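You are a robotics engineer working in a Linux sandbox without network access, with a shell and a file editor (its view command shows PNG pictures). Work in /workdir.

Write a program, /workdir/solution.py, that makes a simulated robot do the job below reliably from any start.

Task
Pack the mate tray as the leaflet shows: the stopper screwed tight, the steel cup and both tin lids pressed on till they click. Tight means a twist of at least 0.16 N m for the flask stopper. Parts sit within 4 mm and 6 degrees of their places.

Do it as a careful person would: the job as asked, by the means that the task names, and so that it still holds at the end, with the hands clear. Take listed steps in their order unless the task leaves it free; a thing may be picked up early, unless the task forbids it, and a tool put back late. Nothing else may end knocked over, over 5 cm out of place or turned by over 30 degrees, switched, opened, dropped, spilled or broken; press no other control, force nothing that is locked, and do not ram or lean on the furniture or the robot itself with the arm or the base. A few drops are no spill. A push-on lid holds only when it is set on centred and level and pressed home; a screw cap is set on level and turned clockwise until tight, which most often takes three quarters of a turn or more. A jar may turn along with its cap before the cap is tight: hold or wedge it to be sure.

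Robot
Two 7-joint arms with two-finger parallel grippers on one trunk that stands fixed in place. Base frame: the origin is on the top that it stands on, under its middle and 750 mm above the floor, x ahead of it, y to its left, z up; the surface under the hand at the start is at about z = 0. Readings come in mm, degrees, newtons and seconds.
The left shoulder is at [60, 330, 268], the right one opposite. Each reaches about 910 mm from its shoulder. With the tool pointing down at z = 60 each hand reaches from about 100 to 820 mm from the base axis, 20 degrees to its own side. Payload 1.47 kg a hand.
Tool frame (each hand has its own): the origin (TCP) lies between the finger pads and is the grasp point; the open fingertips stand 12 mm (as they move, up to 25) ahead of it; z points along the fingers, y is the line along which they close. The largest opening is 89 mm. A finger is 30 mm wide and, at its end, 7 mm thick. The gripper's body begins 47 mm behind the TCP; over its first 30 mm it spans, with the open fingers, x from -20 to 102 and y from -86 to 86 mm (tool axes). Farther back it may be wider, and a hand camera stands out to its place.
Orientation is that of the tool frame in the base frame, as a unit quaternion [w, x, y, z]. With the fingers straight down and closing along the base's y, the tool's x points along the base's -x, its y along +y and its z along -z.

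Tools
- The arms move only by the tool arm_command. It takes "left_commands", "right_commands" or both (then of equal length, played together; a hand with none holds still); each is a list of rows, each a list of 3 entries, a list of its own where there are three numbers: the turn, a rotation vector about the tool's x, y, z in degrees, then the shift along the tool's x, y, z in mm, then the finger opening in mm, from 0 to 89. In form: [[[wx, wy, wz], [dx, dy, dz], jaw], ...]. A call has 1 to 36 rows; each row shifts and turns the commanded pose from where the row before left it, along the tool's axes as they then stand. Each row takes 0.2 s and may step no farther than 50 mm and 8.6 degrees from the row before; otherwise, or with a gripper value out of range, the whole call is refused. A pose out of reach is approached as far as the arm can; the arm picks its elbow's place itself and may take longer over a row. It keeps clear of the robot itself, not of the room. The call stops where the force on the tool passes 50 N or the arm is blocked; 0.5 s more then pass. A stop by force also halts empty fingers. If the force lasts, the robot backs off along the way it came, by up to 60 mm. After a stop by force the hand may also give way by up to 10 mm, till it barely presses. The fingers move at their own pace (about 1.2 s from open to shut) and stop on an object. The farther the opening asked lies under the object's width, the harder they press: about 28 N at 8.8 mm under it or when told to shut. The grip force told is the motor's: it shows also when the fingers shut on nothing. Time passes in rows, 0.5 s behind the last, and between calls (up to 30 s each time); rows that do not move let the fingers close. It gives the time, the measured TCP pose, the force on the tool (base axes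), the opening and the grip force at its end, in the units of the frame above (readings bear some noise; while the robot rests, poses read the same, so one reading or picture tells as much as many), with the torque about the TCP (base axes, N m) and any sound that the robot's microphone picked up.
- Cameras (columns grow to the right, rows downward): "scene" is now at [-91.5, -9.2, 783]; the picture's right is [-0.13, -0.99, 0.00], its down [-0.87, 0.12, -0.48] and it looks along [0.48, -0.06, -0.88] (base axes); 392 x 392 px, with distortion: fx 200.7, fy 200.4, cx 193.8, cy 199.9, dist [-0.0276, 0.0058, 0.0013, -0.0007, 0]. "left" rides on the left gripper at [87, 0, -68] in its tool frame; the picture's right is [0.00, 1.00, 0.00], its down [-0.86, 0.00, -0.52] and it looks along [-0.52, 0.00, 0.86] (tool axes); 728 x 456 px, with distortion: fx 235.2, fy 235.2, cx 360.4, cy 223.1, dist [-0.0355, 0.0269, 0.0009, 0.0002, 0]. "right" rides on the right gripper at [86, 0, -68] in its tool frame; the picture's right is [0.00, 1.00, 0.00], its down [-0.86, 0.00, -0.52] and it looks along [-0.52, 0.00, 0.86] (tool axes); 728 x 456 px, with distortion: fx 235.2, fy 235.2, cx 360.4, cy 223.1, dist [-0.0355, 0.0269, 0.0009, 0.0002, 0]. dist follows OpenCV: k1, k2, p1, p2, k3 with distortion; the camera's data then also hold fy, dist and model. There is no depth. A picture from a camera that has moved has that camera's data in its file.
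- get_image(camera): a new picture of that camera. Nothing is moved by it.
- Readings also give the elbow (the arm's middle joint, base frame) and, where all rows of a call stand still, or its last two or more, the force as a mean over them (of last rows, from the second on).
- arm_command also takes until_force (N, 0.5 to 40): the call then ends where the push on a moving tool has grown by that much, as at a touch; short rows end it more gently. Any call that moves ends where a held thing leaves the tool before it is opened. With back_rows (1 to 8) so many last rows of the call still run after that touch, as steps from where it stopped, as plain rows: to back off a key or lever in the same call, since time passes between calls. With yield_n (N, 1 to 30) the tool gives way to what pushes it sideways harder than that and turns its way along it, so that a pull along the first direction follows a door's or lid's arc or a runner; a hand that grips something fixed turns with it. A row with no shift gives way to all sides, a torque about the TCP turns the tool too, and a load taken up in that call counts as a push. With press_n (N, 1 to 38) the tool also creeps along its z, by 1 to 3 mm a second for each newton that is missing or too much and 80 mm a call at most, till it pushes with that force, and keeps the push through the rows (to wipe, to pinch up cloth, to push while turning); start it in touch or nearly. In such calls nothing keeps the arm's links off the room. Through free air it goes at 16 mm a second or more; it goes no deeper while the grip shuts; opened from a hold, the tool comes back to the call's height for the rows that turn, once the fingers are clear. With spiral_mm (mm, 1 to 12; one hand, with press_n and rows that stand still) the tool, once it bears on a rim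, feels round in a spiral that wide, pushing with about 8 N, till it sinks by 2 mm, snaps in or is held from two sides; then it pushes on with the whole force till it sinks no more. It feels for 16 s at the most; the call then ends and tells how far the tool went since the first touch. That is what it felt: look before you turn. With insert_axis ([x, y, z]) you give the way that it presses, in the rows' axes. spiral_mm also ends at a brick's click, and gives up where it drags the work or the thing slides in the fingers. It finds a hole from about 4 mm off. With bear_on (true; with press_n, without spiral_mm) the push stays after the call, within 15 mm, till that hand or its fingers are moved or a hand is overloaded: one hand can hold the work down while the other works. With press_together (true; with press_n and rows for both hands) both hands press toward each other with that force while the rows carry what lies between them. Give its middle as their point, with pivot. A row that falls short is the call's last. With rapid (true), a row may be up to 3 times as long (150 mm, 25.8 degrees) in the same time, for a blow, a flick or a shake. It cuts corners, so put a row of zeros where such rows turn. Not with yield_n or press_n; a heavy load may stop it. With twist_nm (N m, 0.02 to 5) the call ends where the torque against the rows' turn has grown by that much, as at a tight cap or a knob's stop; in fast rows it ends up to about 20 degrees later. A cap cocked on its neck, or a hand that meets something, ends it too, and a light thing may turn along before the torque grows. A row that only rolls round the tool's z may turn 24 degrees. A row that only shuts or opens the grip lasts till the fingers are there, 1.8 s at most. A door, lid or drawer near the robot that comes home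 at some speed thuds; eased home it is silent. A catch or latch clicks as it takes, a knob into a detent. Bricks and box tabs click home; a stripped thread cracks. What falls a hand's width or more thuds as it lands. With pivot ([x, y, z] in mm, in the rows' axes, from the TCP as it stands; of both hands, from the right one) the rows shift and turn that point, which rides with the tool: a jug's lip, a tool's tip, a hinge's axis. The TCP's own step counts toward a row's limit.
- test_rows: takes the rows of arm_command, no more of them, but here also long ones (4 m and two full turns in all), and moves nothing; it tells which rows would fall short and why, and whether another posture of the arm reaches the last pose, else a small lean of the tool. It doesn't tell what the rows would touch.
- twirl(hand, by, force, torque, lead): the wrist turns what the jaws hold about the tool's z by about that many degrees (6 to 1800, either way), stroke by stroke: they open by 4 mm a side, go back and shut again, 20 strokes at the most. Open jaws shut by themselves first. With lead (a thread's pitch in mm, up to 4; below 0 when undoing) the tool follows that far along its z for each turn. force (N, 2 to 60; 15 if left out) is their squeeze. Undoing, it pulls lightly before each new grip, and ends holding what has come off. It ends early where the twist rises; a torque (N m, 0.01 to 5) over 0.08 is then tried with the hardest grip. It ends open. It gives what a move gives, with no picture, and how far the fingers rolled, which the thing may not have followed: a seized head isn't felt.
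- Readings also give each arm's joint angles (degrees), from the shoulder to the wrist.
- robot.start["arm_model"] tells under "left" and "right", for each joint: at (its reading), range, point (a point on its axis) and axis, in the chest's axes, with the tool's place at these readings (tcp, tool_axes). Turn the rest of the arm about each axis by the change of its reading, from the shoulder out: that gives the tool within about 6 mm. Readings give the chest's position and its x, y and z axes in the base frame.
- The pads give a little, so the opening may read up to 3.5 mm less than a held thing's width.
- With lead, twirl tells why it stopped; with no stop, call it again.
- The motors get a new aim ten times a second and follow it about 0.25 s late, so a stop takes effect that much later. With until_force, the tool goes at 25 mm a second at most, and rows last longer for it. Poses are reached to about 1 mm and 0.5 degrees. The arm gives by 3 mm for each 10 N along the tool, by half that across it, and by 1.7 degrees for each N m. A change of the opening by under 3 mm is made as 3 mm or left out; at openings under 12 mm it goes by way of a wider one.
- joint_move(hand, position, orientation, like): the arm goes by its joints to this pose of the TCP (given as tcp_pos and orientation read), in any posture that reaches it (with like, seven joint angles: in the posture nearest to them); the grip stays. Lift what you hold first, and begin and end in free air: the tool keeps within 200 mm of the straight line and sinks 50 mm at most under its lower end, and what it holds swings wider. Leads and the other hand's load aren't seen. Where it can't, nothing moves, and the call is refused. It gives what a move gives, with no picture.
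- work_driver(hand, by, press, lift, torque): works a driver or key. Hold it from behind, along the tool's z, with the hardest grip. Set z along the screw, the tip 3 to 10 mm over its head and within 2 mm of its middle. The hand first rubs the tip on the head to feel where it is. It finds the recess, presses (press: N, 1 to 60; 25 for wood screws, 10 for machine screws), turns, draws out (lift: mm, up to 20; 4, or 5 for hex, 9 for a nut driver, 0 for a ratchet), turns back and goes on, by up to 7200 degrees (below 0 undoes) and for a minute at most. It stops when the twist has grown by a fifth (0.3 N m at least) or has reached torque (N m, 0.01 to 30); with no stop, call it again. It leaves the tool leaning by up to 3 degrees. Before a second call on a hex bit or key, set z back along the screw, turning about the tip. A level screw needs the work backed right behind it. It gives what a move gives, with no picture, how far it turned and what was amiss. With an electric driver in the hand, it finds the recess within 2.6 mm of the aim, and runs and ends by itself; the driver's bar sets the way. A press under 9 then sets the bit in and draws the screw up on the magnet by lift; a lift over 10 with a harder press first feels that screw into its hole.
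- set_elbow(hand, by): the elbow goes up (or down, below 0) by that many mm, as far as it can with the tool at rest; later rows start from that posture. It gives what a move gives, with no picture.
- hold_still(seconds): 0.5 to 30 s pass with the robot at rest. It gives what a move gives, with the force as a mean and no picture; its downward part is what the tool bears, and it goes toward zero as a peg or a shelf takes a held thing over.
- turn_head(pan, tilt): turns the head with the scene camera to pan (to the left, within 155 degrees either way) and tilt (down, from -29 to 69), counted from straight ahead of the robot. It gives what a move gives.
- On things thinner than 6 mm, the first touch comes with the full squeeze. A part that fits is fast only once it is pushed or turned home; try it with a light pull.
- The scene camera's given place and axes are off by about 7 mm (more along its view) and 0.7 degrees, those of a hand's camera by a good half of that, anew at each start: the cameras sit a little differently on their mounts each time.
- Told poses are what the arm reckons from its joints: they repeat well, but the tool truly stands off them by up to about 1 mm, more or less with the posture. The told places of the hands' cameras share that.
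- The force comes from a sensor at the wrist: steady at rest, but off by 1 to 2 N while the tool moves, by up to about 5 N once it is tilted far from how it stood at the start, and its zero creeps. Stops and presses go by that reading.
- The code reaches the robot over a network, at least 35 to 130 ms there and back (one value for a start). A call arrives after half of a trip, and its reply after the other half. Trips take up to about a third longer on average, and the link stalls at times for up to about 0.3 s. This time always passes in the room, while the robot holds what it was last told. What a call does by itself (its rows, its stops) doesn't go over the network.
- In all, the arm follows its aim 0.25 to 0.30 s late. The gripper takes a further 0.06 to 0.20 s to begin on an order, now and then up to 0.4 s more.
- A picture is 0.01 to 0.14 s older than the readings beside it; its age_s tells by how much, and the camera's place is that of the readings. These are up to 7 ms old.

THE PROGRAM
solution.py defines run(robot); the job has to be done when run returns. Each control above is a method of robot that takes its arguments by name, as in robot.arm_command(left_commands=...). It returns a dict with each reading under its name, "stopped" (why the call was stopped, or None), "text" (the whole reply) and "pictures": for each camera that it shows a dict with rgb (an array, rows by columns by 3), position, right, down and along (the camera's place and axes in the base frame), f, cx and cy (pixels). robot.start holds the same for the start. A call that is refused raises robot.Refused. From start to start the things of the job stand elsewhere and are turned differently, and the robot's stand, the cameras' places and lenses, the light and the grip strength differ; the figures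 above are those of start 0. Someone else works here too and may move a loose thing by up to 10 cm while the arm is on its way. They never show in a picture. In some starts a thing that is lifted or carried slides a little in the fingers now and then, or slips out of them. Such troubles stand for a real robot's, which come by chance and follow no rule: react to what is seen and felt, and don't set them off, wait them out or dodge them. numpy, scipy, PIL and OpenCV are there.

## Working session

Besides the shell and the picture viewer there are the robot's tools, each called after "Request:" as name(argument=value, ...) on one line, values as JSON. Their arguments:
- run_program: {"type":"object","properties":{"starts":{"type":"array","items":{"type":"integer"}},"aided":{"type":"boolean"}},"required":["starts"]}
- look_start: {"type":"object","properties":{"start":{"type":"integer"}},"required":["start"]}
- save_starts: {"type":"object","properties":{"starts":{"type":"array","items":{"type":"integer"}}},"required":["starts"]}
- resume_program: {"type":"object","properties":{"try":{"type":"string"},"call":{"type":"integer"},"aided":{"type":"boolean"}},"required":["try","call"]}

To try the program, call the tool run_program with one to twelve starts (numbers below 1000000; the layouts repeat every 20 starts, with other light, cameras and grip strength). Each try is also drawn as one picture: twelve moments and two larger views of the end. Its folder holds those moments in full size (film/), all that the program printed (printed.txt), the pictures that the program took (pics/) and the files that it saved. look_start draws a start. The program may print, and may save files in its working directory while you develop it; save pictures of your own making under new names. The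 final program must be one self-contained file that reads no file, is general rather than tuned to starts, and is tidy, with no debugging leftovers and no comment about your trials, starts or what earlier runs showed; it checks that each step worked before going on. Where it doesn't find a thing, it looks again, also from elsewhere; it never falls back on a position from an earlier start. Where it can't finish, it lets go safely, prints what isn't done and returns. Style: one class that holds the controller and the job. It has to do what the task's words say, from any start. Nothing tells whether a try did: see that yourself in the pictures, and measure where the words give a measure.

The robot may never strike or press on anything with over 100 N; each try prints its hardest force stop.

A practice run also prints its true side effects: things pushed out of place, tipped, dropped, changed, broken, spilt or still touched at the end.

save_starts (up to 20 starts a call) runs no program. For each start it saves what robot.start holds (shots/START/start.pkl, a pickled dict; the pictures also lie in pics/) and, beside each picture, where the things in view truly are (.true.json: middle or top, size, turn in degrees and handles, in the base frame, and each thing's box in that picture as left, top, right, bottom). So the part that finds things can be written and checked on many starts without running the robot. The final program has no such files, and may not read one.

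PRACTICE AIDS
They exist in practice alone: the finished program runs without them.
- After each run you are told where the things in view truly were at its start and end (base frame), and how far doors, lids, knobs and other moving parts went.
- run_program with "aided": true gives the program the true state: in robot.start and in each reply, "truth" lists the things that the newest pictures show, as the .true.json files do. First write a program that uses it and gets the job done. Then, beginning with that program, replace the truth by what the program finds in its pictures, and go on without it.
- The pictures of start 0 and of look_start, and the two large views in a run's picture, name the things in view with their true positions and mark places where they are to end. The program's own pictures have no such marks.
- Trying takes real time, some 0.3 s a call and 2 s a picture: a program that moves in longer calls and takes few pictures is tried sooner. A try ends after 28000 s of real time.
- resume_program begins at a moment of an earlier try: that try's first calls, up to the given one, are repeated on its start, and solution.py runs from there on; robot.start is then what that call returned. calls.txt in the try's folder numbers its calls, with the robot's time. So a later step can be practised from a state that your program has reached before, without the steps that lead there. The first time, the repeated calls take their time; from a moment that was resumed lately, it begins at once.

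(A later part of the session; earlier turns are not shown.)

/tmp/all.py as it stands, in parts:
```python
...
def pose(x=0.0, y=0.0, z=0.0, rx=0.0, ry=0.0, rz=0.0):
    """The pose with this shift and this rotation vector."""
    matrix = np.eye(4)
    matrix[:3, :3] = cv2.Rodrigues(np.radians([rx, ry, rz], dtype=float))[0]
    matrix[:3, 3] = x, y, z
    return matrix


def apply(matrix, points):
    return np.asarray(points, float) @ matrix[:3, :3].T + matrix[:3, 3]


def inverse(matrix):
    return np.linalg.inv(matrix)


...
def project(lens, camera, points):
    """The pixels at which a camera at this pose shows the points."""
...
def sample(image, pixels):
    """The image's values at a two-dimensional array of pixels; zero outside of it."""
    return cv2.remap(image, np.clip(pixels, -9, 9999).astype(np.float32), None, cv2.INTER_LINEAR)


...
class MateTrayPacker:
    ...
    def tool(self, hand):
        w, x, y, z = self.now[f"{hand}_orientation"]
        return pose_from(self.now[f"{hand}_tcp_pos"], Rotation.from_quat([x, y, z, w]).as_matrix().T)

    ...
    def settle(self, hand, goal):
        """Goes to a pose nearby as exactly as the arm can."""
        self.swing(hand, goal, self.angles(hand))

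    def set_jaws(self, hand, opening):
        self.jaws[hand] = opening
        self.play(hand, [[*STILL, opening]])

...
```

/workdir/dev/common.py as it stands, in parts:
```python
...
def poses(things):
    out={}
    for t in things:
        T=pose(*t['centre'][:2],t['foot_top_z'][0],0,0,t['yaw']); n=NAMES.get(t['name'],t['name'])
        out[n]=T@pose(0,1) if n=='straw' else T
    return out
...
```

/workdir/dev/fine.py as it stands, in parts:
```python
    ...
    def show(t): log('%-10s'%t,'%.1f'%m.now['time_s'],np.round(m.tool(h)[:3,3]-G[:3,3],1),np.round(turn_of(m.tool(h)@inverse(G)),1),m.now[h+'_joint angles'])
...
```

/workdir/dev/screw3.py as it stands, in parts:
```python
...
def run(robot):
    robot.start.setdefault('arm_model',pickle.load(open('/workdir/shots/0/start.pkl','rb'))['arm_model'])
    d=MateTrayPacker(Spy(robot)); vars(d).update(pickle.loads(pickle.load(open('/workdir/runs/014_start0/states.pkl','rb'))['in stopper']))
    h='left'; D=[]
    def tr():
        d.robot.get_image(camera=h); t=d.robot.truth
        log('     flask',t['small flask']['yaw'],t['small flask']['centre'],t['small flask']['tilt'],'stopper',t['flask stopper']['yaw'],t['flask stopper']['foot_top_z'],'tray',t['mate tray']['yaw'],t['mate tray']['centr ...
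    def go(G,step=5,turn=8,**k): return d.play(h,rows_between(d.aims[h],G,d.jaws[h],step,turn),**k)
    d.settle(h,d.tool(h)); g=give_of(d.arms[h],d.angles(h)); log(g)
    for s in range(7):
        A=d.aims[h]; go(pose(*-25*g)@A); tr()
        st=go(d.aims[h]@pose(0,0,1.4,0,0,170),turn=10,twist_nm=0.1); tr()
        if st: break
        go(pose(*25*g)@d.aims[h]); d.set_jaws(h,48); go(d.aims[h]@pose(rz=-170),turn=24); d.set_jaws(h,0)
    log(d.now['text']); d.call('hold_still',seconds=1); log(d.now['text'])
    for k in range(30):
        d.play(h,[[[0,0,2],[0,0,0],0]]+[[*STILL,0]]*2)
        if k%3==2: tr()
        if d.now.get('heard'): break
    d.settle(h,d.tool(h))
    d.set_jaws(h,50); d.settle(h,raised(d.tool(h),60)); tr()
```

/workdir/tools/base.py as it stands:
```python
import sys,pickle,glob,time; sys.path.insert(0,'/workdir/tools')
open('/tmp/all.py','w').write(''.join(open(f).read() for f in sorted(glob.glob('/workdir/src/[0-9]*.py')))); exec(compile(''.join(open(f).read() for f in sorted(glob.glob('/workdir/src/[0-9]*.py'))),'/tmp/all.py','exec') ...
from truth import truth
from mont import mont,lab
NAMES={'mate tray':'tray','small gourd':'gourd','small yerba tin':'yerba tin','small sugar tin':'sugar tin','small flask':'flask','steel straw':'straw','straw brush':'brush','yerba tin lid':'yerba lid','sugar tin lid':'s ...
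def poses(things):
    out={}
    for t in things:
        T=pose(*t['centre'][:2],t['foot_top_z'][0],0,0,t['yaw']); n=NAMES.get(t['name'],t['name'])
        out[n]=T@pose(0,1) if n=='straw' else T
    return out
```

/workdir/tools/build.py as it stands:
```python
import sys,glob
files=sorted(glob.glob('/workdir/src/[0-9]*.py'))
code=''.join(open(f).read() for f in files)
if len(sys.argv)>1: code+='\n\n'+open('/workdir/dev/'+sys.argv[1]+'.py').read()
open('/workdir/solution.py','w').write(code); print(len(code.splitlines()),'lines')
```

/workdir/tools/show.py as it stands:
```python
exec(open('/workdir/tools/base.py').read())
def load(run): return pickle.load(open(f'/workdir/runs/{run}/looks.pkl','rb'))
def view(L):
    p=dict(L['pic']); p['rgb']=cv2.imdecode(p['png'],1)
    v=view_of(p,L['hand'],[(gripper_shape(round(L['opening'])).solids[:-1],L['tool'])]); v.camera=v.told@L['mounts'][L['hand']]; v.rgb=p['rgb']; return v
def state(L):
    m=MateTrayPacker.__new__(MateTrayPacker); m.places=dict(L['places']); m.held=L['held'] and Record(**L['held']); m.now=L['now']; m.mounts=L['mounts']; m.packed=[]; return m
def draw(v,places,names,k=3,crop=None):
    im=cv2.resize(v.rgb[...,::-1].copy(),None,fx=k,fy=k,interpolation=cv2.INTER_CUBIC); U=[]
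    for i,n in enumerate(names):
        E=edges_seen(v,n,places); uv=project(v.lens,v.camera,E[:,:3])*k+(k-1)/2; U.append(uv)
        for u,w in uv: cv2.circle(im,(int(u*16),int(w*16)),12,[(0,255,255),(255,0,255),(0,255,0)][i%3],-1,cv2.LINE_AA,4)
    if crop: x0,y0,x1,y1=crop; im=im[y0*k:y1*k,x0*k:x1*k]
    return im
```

```bash
cd /workdir; cut -c1-200 runs/018_start0/log.txt | sed "s/{'stops so far': '1, the hardest at 55 N'}//; s/arm_c l//" | grep -v -E "^(right|chest|head|stops|time|left_(ori|op|gr|jo|el))"
```

```text
   #1 456.4 joint l   [258.3, -18.5, 192.9] F [-0.3, 0.3, -0.1] Tz 0.01 o 38.0   [57, -11, 3, 134, 0, 56, 55]
[ 0.12890591 -0.22451822  0.67006309]
   #2 457.8  4  [258.4, -18.0, 192.6] F [-1.9, 0.8, 24.3] Tz 0.01 o 38.0   
     flask 71.0 [257.0, -18.0, 84.0] 0 stopper 41.0 [155.0, 183.0] tray -94.0 [221.0, -63.0, 22.0] tool yaw -4.8
   #4 463.1  17 {'twist_nm': 0.1} [257.1, -18.2, 190.2] F [-3.6, 2.1, 24.6] Tz 0.03 o 38.0   
     flask 70.0 [258.0, -19.0, 84.0] 0 stopper -129.0 [153.0, 181.0] tray -94.0 [221.0, -63.0, 22.0] tool yaw -174.7
   #6 464.6  4  [258.4, -18.7, 190.9] F [-1.5, -1.4, 0.0] Tz -0.01 o 38.0   
   #7 465.8  1  [258.4, -18.8, 190.9] F [0.0, 0.0, -0.4] Tz 0.0 o 47.5   
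   #8 468.0  8  [258.7, -18.7, 191.7] F [0.3, -0.2, 0.1] Tz 0.0 o 47.5   
   #9 469.5  1  [258.8, -18.4, 191.4] F [-0.2, 0.3, 0.2] Tz 0.01 o 37.2   
   #10 470.9  4  [258.9, -17.6, 190.8] F [-1.0, 3.5, 26.7] Tz -0.03 o 37.2   
     flask 70.0 [257.0, -18.0, 84.0] 0 stopper -129.0 [153.0, 181.0] tray -94.0 [221.0, -63.0, 22.0] tool yaw -4.8
   #12 478.2  17 {'twist_nm': 0.1} [257.0, -17.9, 188.5] F [-4.8, 2.6, 25.3] Tz 0.05 o 37.2   
     flask 69.0 [258.0, -18.0, 84.0] 0 stopper 61.0 [152.0, 180.0] tray -95.0 [221.0, -63.0, 22.0] tool yaw -175.0
   #14 479.6  4  [258.4, -19.5, 188.9] F [-1.9, -1.3, 0.1] Tz 0.01 o 37.2   
   #15 480.8  1  [258.5, -18.7, 188.9] F [-0.3, 0.0, -0.4] Tz 0.0 o 47.9   
   #16 483.0  8  [258.5, -18.7, 188.7] F [-0.4, -0.3, -0.1] Tz 0.01 o 48.3   
   #17 484.4  1  [258.8, -18.9, 189.2] F [0.0, 0.4, 0.0] Tz 0.0 o 38.0   
   #18 485.8  4  [258.8, -17.9, 189.1] F [-0.6, 3.1, 25.6] Tz 0.01 o 38.0   
     flask 70.0 [257.0, -18.0, 84.0] 0 stopper 61.0 [152.0, 180.0] tray -95.0 [221.0, -63.0, 22.0] tool yaw -4.6
   #20 492.2  17 {'twist_nm': 0.1} [257.4, -18.2, 186.9] F [-4.1, 3.3, 25.9] Tz 0.05 o 38.0   
     flask 69.0 [258.0, -19.0, 84.0] 0 stopper -110.0 [150.0, 179.0] tray -95.0 [221.0, -64.0, 22.0] tool yaw -174.6
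   #22 493.7  4  [258.4, -19.1, 187.1] F [-1.8, -1.5, -0.3] Tz -0.01 o 38.0   
   #23 494.6  1  [259.7, -19.3, 187.2] F [-0.4, 0.2, 0.0] Tz 0.01 o 47.5   
   #24 496.8  8  [259.2, -19.3, 187.2] F [-0.4, 0.1, -0.3] Tz 0.01 o 47.5   
   #25 498.0  1  [259.3, -19.2, 187.3] F [-0.3, 0.4, -0.2] Tz 0.01 o 37.6   
   #26 499.4  4  [259.3, -18.2, 186.8] F [-0.7, 3.0, 25.9] Tz -0.04 o 37.6   
     flask 70.0 [258.0, -19.0, 84.0] 0 stopper -110.0 [150.0, 178.0] tray -95.0 [221.0, -64.0, 22.0] tool yaw -4.7
   #28 505.9  17 {'twist_nm': 0.1} [257.3, -18.3, 184.6] F [-4.3, 2.8, 26.4] Tz 0.06 o 37.6   
     flask 69.0 [258.0, -19.0, 84.0] 0 stopper 80.0 [149.0, 177.0] tray -95.0 [221.0, -64.0, 22.0] tool yaw -175.1
   #30 508.1  4  [259.2, -19.3, 185.4] F [-1.3, -0.6, -0.4] Tz 0.0 o 37.6   
   #31 510.3  1  [259.5, -19.1, 186.6] F [-0.2, 0.1, -0.4] Tz 0.0 o 48.3   
   #32 512.4  8  [259.4, -19.0, 186.3] F [0.0, 0.3, -0.3] Tz 0.0 o 48.3   
   #33 514.3  1  [259.3, -18.8, 186.5] F [-0.1, 0.4, -0.2] Tz 0.0 o 37.6   
   #34 515.7  4  [259.6, -18.0, 185.9] F [-1.0, 5.4, 27.5] Tz -0.01 o 37.6   
     flask 70.0 [258.0, -18.0, 84.0] 0 stopper 81.0 [149.0, 177.0] tray -95.0 [221.0, -64.0, 22.0] tool yaw -4.6
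   #36 519.7  17 {'twist_nm': 0.1} [257.4, -18.8, 184.9] F [-0.6, 0.8, 0.9] Tz 0.01 o 37.6 stopped in row 11 (left hand): the torque grew by the amount asked  
     flask 72.0 [258.0, -18.0, 84.0] 0 stopper -18.0 [148.0, 176.0] tray -95.0 [221.0, -64.0, 22.0] tool yaw -102.9
left_tcp_pos: [257.4, -18.8, 184.9]
left_ft_force: [-0.6, 0.8, 0.9]
left_ft_torque: [0.09, 0.08, 0.01]
left joints allow a turn about the tool's z of: [130.0, -220.0]
stopped in row 11 (left hand): the torque grew by the amount asked; the commanded pose is now the measured one
left_tcp_pos: [257.5, -18.8, 184.9]
left_ft_force: [-0.7, 0.7, 0.5]
left_mean force: [-0.69, 0.83, 0.59]
left_ft_torque: [0.09, 0.07, 0.01]
   #39 522.5  3  [257.7, -18.7, 184.9] F [0.8, 0.3, -0.6] Tz 0.01 o 37.6   
   #40 523.7  3  [257.5, -18.7, 184.7] F [-0.3, 0.0, -0.7] Tz 0.02 o 37.6   
   #41 524.9  3  [257.6, -18.7, 184.7] F [0.3, 0.2, -0.3] Tz 0.03 o 37.6   
     flask 66.0 [258.0, -18.0, 84.0] 0 stopper -24.0 [148.0, 176.0] tray -95.0 [221.0, -64.0, 22.0] tool yaw -108.8
   #43 526.2  3  [257.5, -18.7, 184.7] F [-0.4, -0.2, -0.5] Tz 0.03 o 37.6   
   #44 527.3  3  [257.6, -18.6, 184.7] F [0.0, 0.6, -0.2] Tz 0.04 o 37.6   
   #45 528.5  3  [257.6, -18.6, 184.7] F [-0.5, 0.5, -0.6] Tz 0.05 o 37.6   
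     flask 61.0 [258.0, -18.0, 84.0] 0 stopper -30.0 [148.0, 176.0] tray -95.0 [221.0, -64.0, 22.0] tool yaw -114.8
   #47 529.8  3  [257.6, -18.5, 184.7] F [-0.2, 0.6, -0.4] Tz 0.03 o 37.6   
   #48 531.0  3  [257.2, -18.6, 184.7] F [-1.3, -0.5, 0.1] Tz 0.03 o 37.6   
   #49 532.1  3  [257.1, -18.4, 184.7] F [-0.9, 0.7, 0.0] Tz 0.02 o 37.6   
     flask 54.0 [258.0, -18.0, 84.0] 0 stopper -36.0 [148.0, 176.0] tray -95.0 [221.0, -64.0, 22.0] tool yaw -120.9
   #51 533.4  3  [258.0, -18.3, 184.5] F [-0.8, 1.4, -0.1] Tz 0.01 o 37.6   
   #52 534.6  3  [257.5, -18.6, 184.4] F [0.1, 1.4, -0.5] Tz -0.01 o 37.6   
   #53 535.8  3  [257.6, -19.2, 184.7] F [-1.6, 0.0, -0.1] Tz 0.02 o 37.6   
     flask 48.0 [258.0, -19.0, 84.0] 0 stopper -42.0 [148.0, 176.0] tray -95.0 [221.0, -64.0, 22.0] tool yaw -127.1
   #55 537.0  3  [257.1, -19.1, 184.7] F [-1.1, 0.0, -0.1] Tz 0.03 o 37.6   
   #56 538.2  3  [257.3, -18.9, 184.7] F [-2.2, 0.6, 0.1] Tz 0.02 o 37.6   
   #57 539.4  3  [256.9, -19.0, 184.6] F [-1.2, -0.1, -0.2] Tz 0.02 o 37.6   
     flask 43.0 [258.0, -18.0, 84.0] 0 stopper -48.0 [148.0, 176.0] tray -95.0 [221.0, -64.0, 22.0] tool yaw -132.9
   #59 540.6  3  [256.9, -18.8, 184.6] F [-0.7, 1.0, -0.2] Tz 0.06 o 37.6   
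   #60 541.8  3  [256.9, -18.5, 184.6] F [-1.5, 1.0, 0.1] Tz 0.01 o 37.6   
   #61 543.1  3  [257.2, -18.5, 184.6] F [-2.8, 1.4, 0.4] Tz 0.04 o 37.6   
     flask 37.0 [258.0, -18.0, 84.0] 0 stopper -54.0 [148.0, 176.0] tray -95.0 [221.0, -64.0, 22.0] tool yaw -139.1
   #63 544.3  3  [256.9, -18.9, 184.7] F [-1.3, 1.5, -0.1] Tz 0.04 o 37.6   
   #64 545.5  3  [257.0, -18.6, 184.6] F [-1.7, 2.4, 0.4] Tz 0.03 o 37.6   
   #65 546.7  3  [257.4, -18.0, 184.6] F [-2.1, 2.5, 0.4] Tz 0.06 o 37.6   
     flask 31.0 [259.0, -18.0, 84.0] 0 stopper -60.0 [148.0, 176.0] tray -95.0 [221.0, -64.0, 22.0] tool yaw -144.8
   #67 547.9  3  [257.5, -18.4, 184.6] F [-2.0, 2.3, 0.2] Tz 0.02 o 37.6   
   #68 549.1  3  [257.7, -18.9, 184.7] F [-0.9, 1.3, -0.1] Tz 0.03 o 37.6   
   #69 550.3  3  [257.1, -18.6, 184.6] F [-1.3, 0.7, 0.0] Tz 0.04 o 37.6   
     flask 25.0 [259.0, -18.0, 84.0] 0 stopper -66.0 [148.0, 176.0] tray -95.0 [221.0, -64.0, 22.0] tool yaw -151.0
   #71 551.6  3  [257.7, -18.8, 184.8] F [-1.9, 1.4, 0.7] Tz 0.06 o 37.6   
   #72 552.9  3  [257.0, -18.6, 184.6] F [-1.6, 1.5, 0.2] Tz 0.08 o 37.6   
   #73 554.1  3  [257.1, -18.1, 184.6] F [-1.7, 2.7, 0.9] Tz 0.05 o 37.6   
     flask 20.0 [259.0, -18.0, 84.0] 0 stopper -72.0 [148.0, 176.0] tray -95.0 [222.0, -64.0, 22.0] tool yaw -156.9
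   #75 555.3  3  [257.2, -18.3, 184.6] F [-2.7, 2.5, 0.9] Tz 0.1 o 37.6   
   #76 556.5  3  [257.5, -18.2, 184.7] F [-2.7, 2.1, 0.7] Tz 0.09 o 37.6   
   #77 557.7  3  [257.1, -18.3, 184.6] F [-1.5, 2.5, 0.3] Tz 0.07 o 37.6   
     flask 15.0 [259.0, -18.0, 84.0] 0 stopper -78.0 [148.0, 176.0] tray -95.0 [222.0, -64.0, 22.0] tool yaw -162.8
   #79 558.6 joint l   [257.1, -18.4, 184.6] F [-0.5, 0.8, -0.5] Tz 0.02 o 37.6   [64, -11, -3, 136, -1, 54, -102]
   #80 559.8  1  [257.2, -18.4, 184.6] F [-0.1, 0.2, -0.4] Tz 0.01 o 49.8   
   #81 560.8 joint l   [256.8, -18.3, 244.1] F [-0.1, 0.5, -0.3] Tz 0.02 o 49.8   [64, -14, -3, 129, -1, 64, -102]
     flask 15.0 [259.0, -18.0, 84.0] 0 stopper -78.0 [148.0, 176.0] tray -95.0 [222.0, -64.0, 22.0] tool yaw -162.8
```

```bash
cd /workdir; python3 - <<'E'
s=open('dev/screw3.py').read()
a=s.index("    for s in range(7):"); b=s.index("    for k in range(30):")
s=s[:a]+"    go(pose(*-28*g)@d.aims[h]); tr()\n"+s[b:]
s=s.replace("if k%3==2: tr()","tr()").replace("range(30)","range(22)").replace("[0,0,2]","[0,0,3]").replace("    d.settle(h,d.tool(h))\n    d.set_jaws(h,50)","    go(pose(*28*g)@d.aims[h]); tr()\n    d.set_jaws(h,50)")
open('dev/screw4.py','w').write(s)
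E
python3 tools/build.py screw4; sed -n '283,286p' runs/018_start0/calls.txt | cut -c1-150
```

```text
1024 lines
283 515.8 s get_image
284 519.7 s arm_command
285 519.8 s get_image
286 521.4 s hold_still
```

Request:
resume_program(try="runs/018_start0", call=284, aided=true)

```text
start 0: the program ran to its end; ended at 554 s after 52 calls; force stops 0; side effects: none; picture: runs/019_start0/film.png
truly, at the start (base frame, mm): mate tray middle [220.0, -62.0, 22.0], turned -94.0 degrees; pale divider middle [168.0, 141.0, 29.0], turned -84.0 degrees; blue divider middle [207.0, 145.0, 29.0], turned -84.0 degrees; small gourd middle [236.0, 299.0, 38.0], turned 117.0 degrees; small yerba tin middle [472.0, -152.0, 44.0], turned 26.0 degrees; small sugar tin middle [408.0, -495.0, 44.0], turned -64.0 degrees; small flask middle [417.0, 255.0, 76.0], turned 68.0 degrees; steel straw middle [360.0, -200.0, 86.0], turned -95.0 degrees; straw brush middle [356.0, -253.0, 70.0], turned -95.0 degrees; yerba tin lid middle [467.0, -324.0, 14.0], turned -89.0 degrees; sugar tin lid middle [247.0, -249.0, 14.0], turned -30.0 degrees; flask stopper middle [388.0, 130.0, 14.0], turned 39.0 degrees; steel cup middle [443.0, 5.0, 18.0], turned -22.0 degrees; drilled block middle [358.0, -227.0, 20.0], turned -95.0 degrees; leaflet middle [639.0, -50.0, 133.0], turned -90.0 degrees; divider stand middle [188.0, 143.0, 9.0], turned -84.0 degrees
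truly, at the end (base frame, mm): mate tray middle [222.0, -64.0, 22.0], turned -95.0 degrees; pale divider middle [223.0, -47.0, 31.0], turned -95.0 degrees; blue divider middle [223.0, -48.0, 31.0], turned -5.0 degrees; small gourd middle [193.0, -14.0, 46.0], turned -81.0 degrees; small yerba tin middle [254.0, -81.0, 52.0], turned 25.0 degrees; small sugar tin middle [189.0, -78.0, 52.0], turned -32.0 degrees; small flask middle [259.0, -20.0, 84.0], turned 43.0 degrees; steel straw middle [360.0, -200.0, 86.0], turned -95.0 degrees; straw brush middle [356.0, -253.0, 70.0], turned -95.0 degrees; yerba tin lid middle [254.0, -81.0, 100.0], turned -94.0 degrees; sugar tin lid middle [189.0, -78.0, 100.0], turned -34.0 degrees; flask stopper middle [259.0, -20.0, 162.0], turned -84.0 degrees; steel cup middle [443.0, 5.0, 18.0], turned -22.0 degrees; divider stand middle [188.0, 143.0, 9.0], turned -84.0 degrees; drilled block middle [358.0, -227.0, 20.0], turned -95.0 degrees; leaflet middle [639.0, -50.0, 133.0], turned -90.0 degrees
```

```bash
cd /workdir; cut -c1-200 runs/019_start0/log.txt | sed "s/{'stops so far': '1, the hardest at 55 N'}//; s/arm_c l//; s/tray.*tool/tool/" | paste - - | cut -c1-210
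```

```text
   #1 520.5 joint l   [257.5, -19.0, 185.0] F [-0.7, 0.8, 0.6] Tz 0.01 o 37.6   [60, -11, 0, 136, 0, 54, -43]	[ 0.13231342 -0.23222898  0.67101069]
   #2 522.1  5  [257.7, -18.7, 184.8] F [1.7, 1.3, 27.8] Tz -0.06 o 37.6   	     flask 72.0 [258.0, -18.0, 84.0] 0 stopper -18.0 [148.0, 176.0] tool yaw -102.9
   #4 523.4  3  [257.4, -19.1, 184.8] F [0.7, -0.5, 26.8] Tz 0.12 o 37.6   	     flask 70.0 [258.0, -19.0, 84.0] 0 stopper -21.0 [148.0, 176.0] tool yaw -105.5
   #6 524.6  3  [256.1, -19.1, 184.7] F [-3.0, -1.3, 26.7] Tz 0.17 o 37.6   	     flask 67.0 [257.0, -19.0, 84.0] 0 stopper -24.0 [148.0, 176.0] tool yaw -108.7
   #8 525.9  3  [255.6, -19.8, 184.5] F [-3.3, -1.0, 28.1] Tz 0.33 o 37.6   	     flask 65.0 [256.0, -19.0, 84.0] 0 stopper -27.0 [148.0, 176.0] tool yaw -111.5
   #10 527.1  3  [254.8, -19.3, 184.4] F [-4.6, 0.2, 28.4] Tz 0.33 o 37.6   	     flask 63.0 [255.0, -19.0, 84.0] 0 stopper -30.0 [148.0, 176.0] tool yaw -114.5
   #12 528.4  3  [254.6, -18.9, 184.5] F [-4.3, -1.0, 28.1] Tz 0.34 o 37.6   	     flask 63.0 [255.0, -18.0, 84.0] 0 stopper -33.0 [148.0, 176.0] tool yaw -117.4
   #14 529.7  3  [254.6, -19.2, 184.4] F [-4.0, -0.4, 28.7] Tz 0.38 o 37.6   	     flask 63.0 [255.0, -19.0, 84.0] 0 stopper -36.0 [148.0, 176.0] tool yaw -120.3
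   #16 530.9  3  [254.6, -19.2, 184.4] F [-4.0, -0.5, 28.7] Tz 0.37 o 37.6   	     flask 62.0 [256.0, -19.0, 84.0] 0 stopper -39.0 [148.0, 176.0] tool yaw -123.2
   #18 532.2  3  [254.6, -19.1, 184.4] F [-4.0, 0.1, 28.7] Tz 0.37 o 37.6   	     flask 62.0 [256.0, -19.0, 84.0] 0 stopper -42.0 [148.0, 176.0] tool yaw -126.3
   #20 533.5  3  [254.5, -19.0, 184.4] F [-4.6, 0.0, 29.0] Tz 0.41 o 37.6   	     flask 62.0 [256.0, -18.0, 84.0] 0 stopper -45.0 [148.0, 176.0] tool yaw -129.3
   #22 534.7  3  [254.8, -18.8, 184.5] F [-4.8, 0.3, 29.5] Tz 0.42 o 37.6   	     flask 61.0 [256.0, -18.0, 84.0] 0 stopper -48.0 [148.0, 176.0] tool yaw -132.1
   #24 536.0  3  [255.0, -18.5, 184.5] F [-5.9, 0.4, 30.0] Tz 0.42 o 37.6   	     flask 60.0 [256.0, -18.0, 84.0] 0 stopper -51.0 [148.0, 176.0] tool yaw -135.2
   #26 537.2  3  [254.7, -18.5, 184.5] F [-5.0, 0.9, 29.7] Tz 0.44 o 37.6   	     flask 59.0 [256.0, -18.0, 84.0] 0 stopper -54.0 [148.0, 176.0] tool yaw -138.2
   #28 538.5  3  [254.7, -18.1, 184.5] F [-6.4, 2.8, 30.4] Tz 0.41 o 37.6   	     flask 58.0 [256.0, -18.0, 84.0] 0 stopper -57.0 [148.0, 176.0] tool yaw -141.4
   #30 539.8  3  [254.6, -17.9, 184.5] F [-5.1, 2.4, 30.3] Tz 0.42 o 37.6   	     flask 56.0 [256.0, -17.0, 84.0] 0 stopper -60.0 [148.0, 176.0] tool yaw -144.3
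   #32 541.1  3  [254.7, -17.6, 184.5] F [-4.9, 3.1, 30.1] Tz 0.45 o 37.6   	     flask 54.0 [256.0, -17.0, 84.0] 0 stopper -63.0 [148.0, 176.0] tool yaw -147.2
   #34 542.3  3  [254.8, -17.2, 184.3] F [-6.7, 5.5, 31.4] Tz 0.45 o 37.6   	     flask 53.0 [256.0, -17.0, 84.0] 0 stopper -66.0 [148.0, 176.0] tool yaw -150.2
   #36 543.6  3  [255.2, -17.1, 184.3] F [-4.5, 4.5, 31.0] Tz 0.5 o 37.6   	     flask 51.0 [257.0, -17.0, 84.0] 0 stopper -68.0 [148.0, 176.0] tool yaw -152.8
   #38 544.9  3  [255.2, -17.2, 184.3] F [-4.6, 4.9, 30.8] Tz 0.47 o 37.6   	     flask 50.0 [257.0, -17.0, 84.0] 0 stopper -72.0 [148.0, 176.0] tool yaw -156.2
   #40 546.1  3  [255.3, -17.2, 184.3] F [-4.2, 4.0, 30.4] Tz 0.53 o 37.6   	     flask 49.0 [257.0, -17.0, 84.0] 0 stopper -74.0 [148.0, 176.0] tool yaw -158.8
   #42 547.4  3  [255.3, -17.3, 184.2] F [-4.8, 3.5, 31.0] Tz 0.57 o 37.6   	     flask 47.0 [257.0, -17.0, 84.0] 0 stopper -77.0 [148.0, 176.0] tool yaw -161.6
   #44 548.6  3  [255.1, -17.3, 184.2] F [-5.1, 4.0, 30.9] Tz 0.55 o 37.6   	     flask 46.0 [257.0, -18.0, 84.0] 0 stopper -80.0 [148.0, 176.0] tool yaw -164.8
   #46 549.9  3  [255.1, -17.3, 184.2] F [-5.2, 1.9, 30.4] Tz 0.54 o 37.6   	     flask 44.0 [257.0, -18.0, 84.0] 0 stopper -83.0 [148.0, 176.0] tool yaw -167.8
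   #48 551.6  5  [257.4, -19.1, 184.4] F [-1.1, 0.8, 0.2] Tz 0.03 o 37.6   	     flask 43.0 [259.0, -20.0, 84.0] 0 stopper -84.0 [148.0, 176.0] tool yaw -168.7
   #50 553.0  1  [257.6, -19.4, 184.5] F [-0.2, 0.3, -0.5] Tz 0.01 o 50.5   	   #51 554.0 joint l   [257.6, -19.6, 244.3] F [-0.3, 0.3, -0.6] Tz 0.0 o 50.5   [64, -14, -3, 129, -1, 64, -108]
     flask 43.0 [259.0, -20.0, 84.0] 0 stopper -84.0 [148.0, 176.0] tool yaw -168.7	
```

```bash
cd /workdir; for p in "sugar lid" "yerba lid" "cup"; do sed -n "/== $p/,/^== [^=]*\$/p" runs/014_start0/log.txt | grep -B6 -A5 "KEEP in $p" | sed "s/{'stops so far': '1, the hardest at 55 N'}//" | cut -c1-190; echo; done; grep short runs/01[034]_start0/log.txt
```

```text
   #15 328.2 arm_c l 3  [187.4, -80.3, 149.8] F [0.2, 0.6, -0.2] Tz 0.0 o 16.0   
  held sugar lid moved [0.1, -0.2, -1.1, 0.0, -0.0, 0.0] seen 78 share 0.82
  measure sugar tin look 1 moved [0.2, 2.4, 0.8, -0.0, 0.1, -0.0] seen 96 share 0.74 vs truth [ 1.1 -0.   2.8]
   #18 330.2 joint l   [189.5, -78.0, 142.9] F [0.0, 0.3, -0.3] Tz 0.01 o 16.0   [71, -1, 1, 133, 0, 48, -110]
   #19 333.4 arm_c l 15 {'until_force': 4} [189.4, -77.9, 127.1] F [0.0, 0.2, 0.2] Tz 0.0 o 16.0 stopped in row 13 (left hand): touch  
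  short by [-0.3, -0.0, 0.4, -0.0, -0.3, -0.3]
KEEP in sugar lid call 19
   #20 335.7 arm_c l 12 {'until_force': 20} [189.4, -78.2, 126.7] F [0.4, 0.7, 0.3] Tz 0.01 o 16.0 stopped in row 8 (left hand): touch  
   #21 339.4 arm_c l 19 {'until_force': 40} [189.0, -78.4, 124.2] F [-0.9, 2.6, 2.5] Tz 0.02 o 15.6 stopped in row 16 (left hand): touch {'heard': 'snap'} 
   #22 340.6 arm_c l 1  [189.0, -78.1, 124.2] F [-0.2, -0.3, 0.2] Tz 0.0 o 24.3   
   #23 342.0 arm_c l 4  [188.8, -77.4, 184.5] F [-0.1, 0.3, -0.1] Tz 0.01 o 24.3   
  measure sugar lid look 2 moved [-1.3, 0.1, 1.5, -0.0, -0.2, -0.0] seen 82 share 0.93 vs truth [1.1 0.4 1. ]

   #40 375.8 arm_c r 3  [252.4, -82.9, 150.0] F [-0.5, 0.0, -0.4] Tz 0.02 o 16.0   
  held yerba lid moved [2.9, 1.9, -1.1, -0.0, -0.3, 0.0] seen 80 share 0.69
  measure yerba tin look 4 moved [-1.1, -1.0, -2.8, 0.5, 0.0, 0.0] seen 75 share 0.73 vs truth [ 0.7 -3.1 -0.2]
   #43 377.9 joint r   [252.2, -82.3, 139.5] F [-0.4, -0.4, -0.2] Tz 0.01 o 16.0   [49, -24, 3, 156, 2, 48, 100]
   #44 379.6 arm_c r 15 {'until_force': 4} [252.2, -81.6, 135.4] F [-0.2, 0.0, 0.0] Tz 0.01 o 16.0 stopped in row 6 (right hand): touch  
  short by [-0.2, -0.4, -10.8, -0.0, 0.2, -0.1]
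KEEP in yerba lid call 44
   #45 382.6 arm_c r 12 {'until_force': 20} [252.9, -79.9, 125.6] F [-5.1, -1.6, 16.2] Tz 0.0 o 16.0   
   #46 385.4 arm_c r 19 {'until_force': 40} [253.4, -78.3, 123.9] F [-2.4, -1.8, 3.0] Tz 0.02 o 16.0 stopped in row 12 (right hand): the force on the tool passed its limit at 55 N (the readi
   #47 387.1 arm_c r 1  [253.4, -78.3, 123.8] F [-0.3, 0.1, 0.3] Tz 0.02 o 24.3   
   #48 388.4 arm_c r 4  [253.7, -78.4, 184.0] F [-0.4, 0.0, 0.0] Tz 0.02 o 24.3   
  measure yerba lid look 5 moved [-1.2, -3.1, -2.3, 0.1, 0.3, -0.0] seen 53 share 0.74 vs truth [-2.5  0.2 -3.2]

   #105 529.4 arm_c l 1  [258.1, -19.5, 225.0] F [0.0, 0.4, -0.8] Tz 0.01 o 54.3   
  held cup moved [-0.1, 0.8, -0.1, 0.2, 0.4, 0.0] seen 51 share 1.00
  measure flask look 13 moved [1.8, 0.2, -0.0, -0.1, -0.0, -0.0] seen 155 share 0.81 vs truth [ 1.1 -0.6  0.6]
   #108 532.2 joint l   [257.9, -17.3, 217.7] F [0.2, 0.1, -0.7] Tz 0.01 o 54.3   [58, -12, 2, 132, 1, 61, 55]
   #109 536.6 arm_c l 19 {'until_force': 4} [258.1, -17.2, 183.0] F [-0.1, 0.4, 0.2] Tz 0.02 o 54.3 stopped in row 19 (left hand): touch  
  short by [0.1, 0.3, -0.3, 0.2, -0.0, -0.2]
KEEP in cup call 109
   #110 539.8 arm_c l 12 {'until_force': 20} [257.9, -18.4, 176.3] F [-0.6, 0.6, 0.7] Tz 0.01 o 54.0 stopped in row 12 (left hand): touch {'heard': 'snap', 'stops so far': '1, the hardest at
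   #111 541.0 arm_c l 1  [257.4, -17.2, 176.3] F [0.1, 0.3, -0.5] Tz 0.01 o 64.2   
   #112 542.4 arm_c l 4  [257.7, -16.9, 235.8] F [0.1, 0.7, -0.5] Tz 0.01 o 64.2   
  measure cup look 14 moved [-1.6, 1.2, 5.6, 0.1, -0.0, 0.0] seen 78 share 0.87 vs truth [ 0.8 -0.6  0.7]
== brush 543.5

runs/010_start0/log.txt:  short by [-0.2, 0.1, -1.5, -0.2, -0.0, -0.0]
runs/010_start0/log.txt:  short by [-0.9, 0.9, -1.3, 0.0, 0.1, -0.2]
runs/013_start0/log.txt:  short by [-0.2, -0.8, -2.0, -0.2, -0.2, -0.4]
runs/013_start0/log.txt:  short by [-1.6, -0.4, -3.0, -0.1, 0.2, -2.2]
runs/013_start0/log.txt:  short by [0.1, -0.7, -2.4, -0.1, -0.2, 0.1]
runs/013_start0/log.txt:  short by [0.3, -0.3, 0.7, -0.1, -0.1, -0.1]
runs/013_start0/log.txt:    raise RuntimeError(f"the {hand} hand fell short: {stopped}")
runs/013_start0/log.txt:RuntimeError: the left hand fell short: None
runs/014_start0/log.txt:  short by [-0.3, -0.0, 0.4, -0.0, -0.3, -0.3]
runs/014_start0/log.txt:  short by [-0.2, -0.4, -10.8, -0.0, 0.2, -0.1]
runs/014_start0/log.txt:  short by [-0.3, 0.8, -1.3, -0.1, -0.0, 0.2]
runs/014_start0/log.txt:  short by [-0.1, 0.0, -6.5, 0.1, 0.1, 0.1]
runs/014_start0/log.txt:  short by [0.1, 0.3, -0.3, 0.2, -0.0, -0.2]
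runs/014_start0/log.txt:  short by [0.8, -0.3, -0.4, -0.0, 0.1, 0.8]
runs/014_start0/log.txt:  short by [0.2, -0.1, -1.6, -0.2, 0.0, -0.1]
```

```bash
cd /workdir; grep -h -A1 -E "until_force': 5" runs/010_start0/log.txt runs/013_start0/log.txt runs/014_start0/log.txt | grep -v until | grep -o "o [0-9.]*" | tr '\n' ' '; cat > /tmp/lb.py <<'E'
exec(open('/workdir/tools/show.py').read())
# unwrap the tins' flanks to find their labels
out=[]
for run in ('010_start0','013_start0'):
  for i,L in enumerate(load(run)):
    P=poses(L['truth'].values()); v=view(L)
    for n in ('sugar tin','yerba tin','flask'):
        if n not in P or (L['held'] and L['held']['name']==n): continue
        T=P[n]; e=apply(inverse(T),v.camera[:3,3]); d=np.hypot(*e[:2])
        if not (110<d<260) or i>13: continue
        a=np.radians(np.arange(-180,180,1.)); z=np.arange(80,0,-.5)
        pts=np.stack([28.5*np.cos(a)[None]+0*z[:,None],28.5*np.sin(a)[None]+0*z[:,None],z[:,None]+0*a[None]],-1)
        im=sample(v.image,project(v.lens,v.camera,apply(T,pts)))
        im[:,np.cos(a-np.arctan2(e[1],e[0]))<28.5/d]=0
        if im.mean()>15: out.append(np.clip(im*1.5,0,255).astype(np.uint8)[...,::-1])
out=out[:12]+[0*out[0]]*(12-len(out[:12]))
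for o in out:
    for k in range(0,360,30): o[-6:,k]=255
    for k in range(0,160,20): o[k,:6]=255
cv2.imwrite('v/a.png',np.vstack([np.hstack(out[i:i+3]) for i in range(0,12,3)]))
E
python3 /tmp/lb.py
```

```text
o 4.2 o 4.2 o 47.5 o 56.2 o 56.2 o 16.0 o 16.0 o 16.0 o 57.8 o  o 38.0 o  o 54.3 o  o 12.9 o  o 12.2 o  
```

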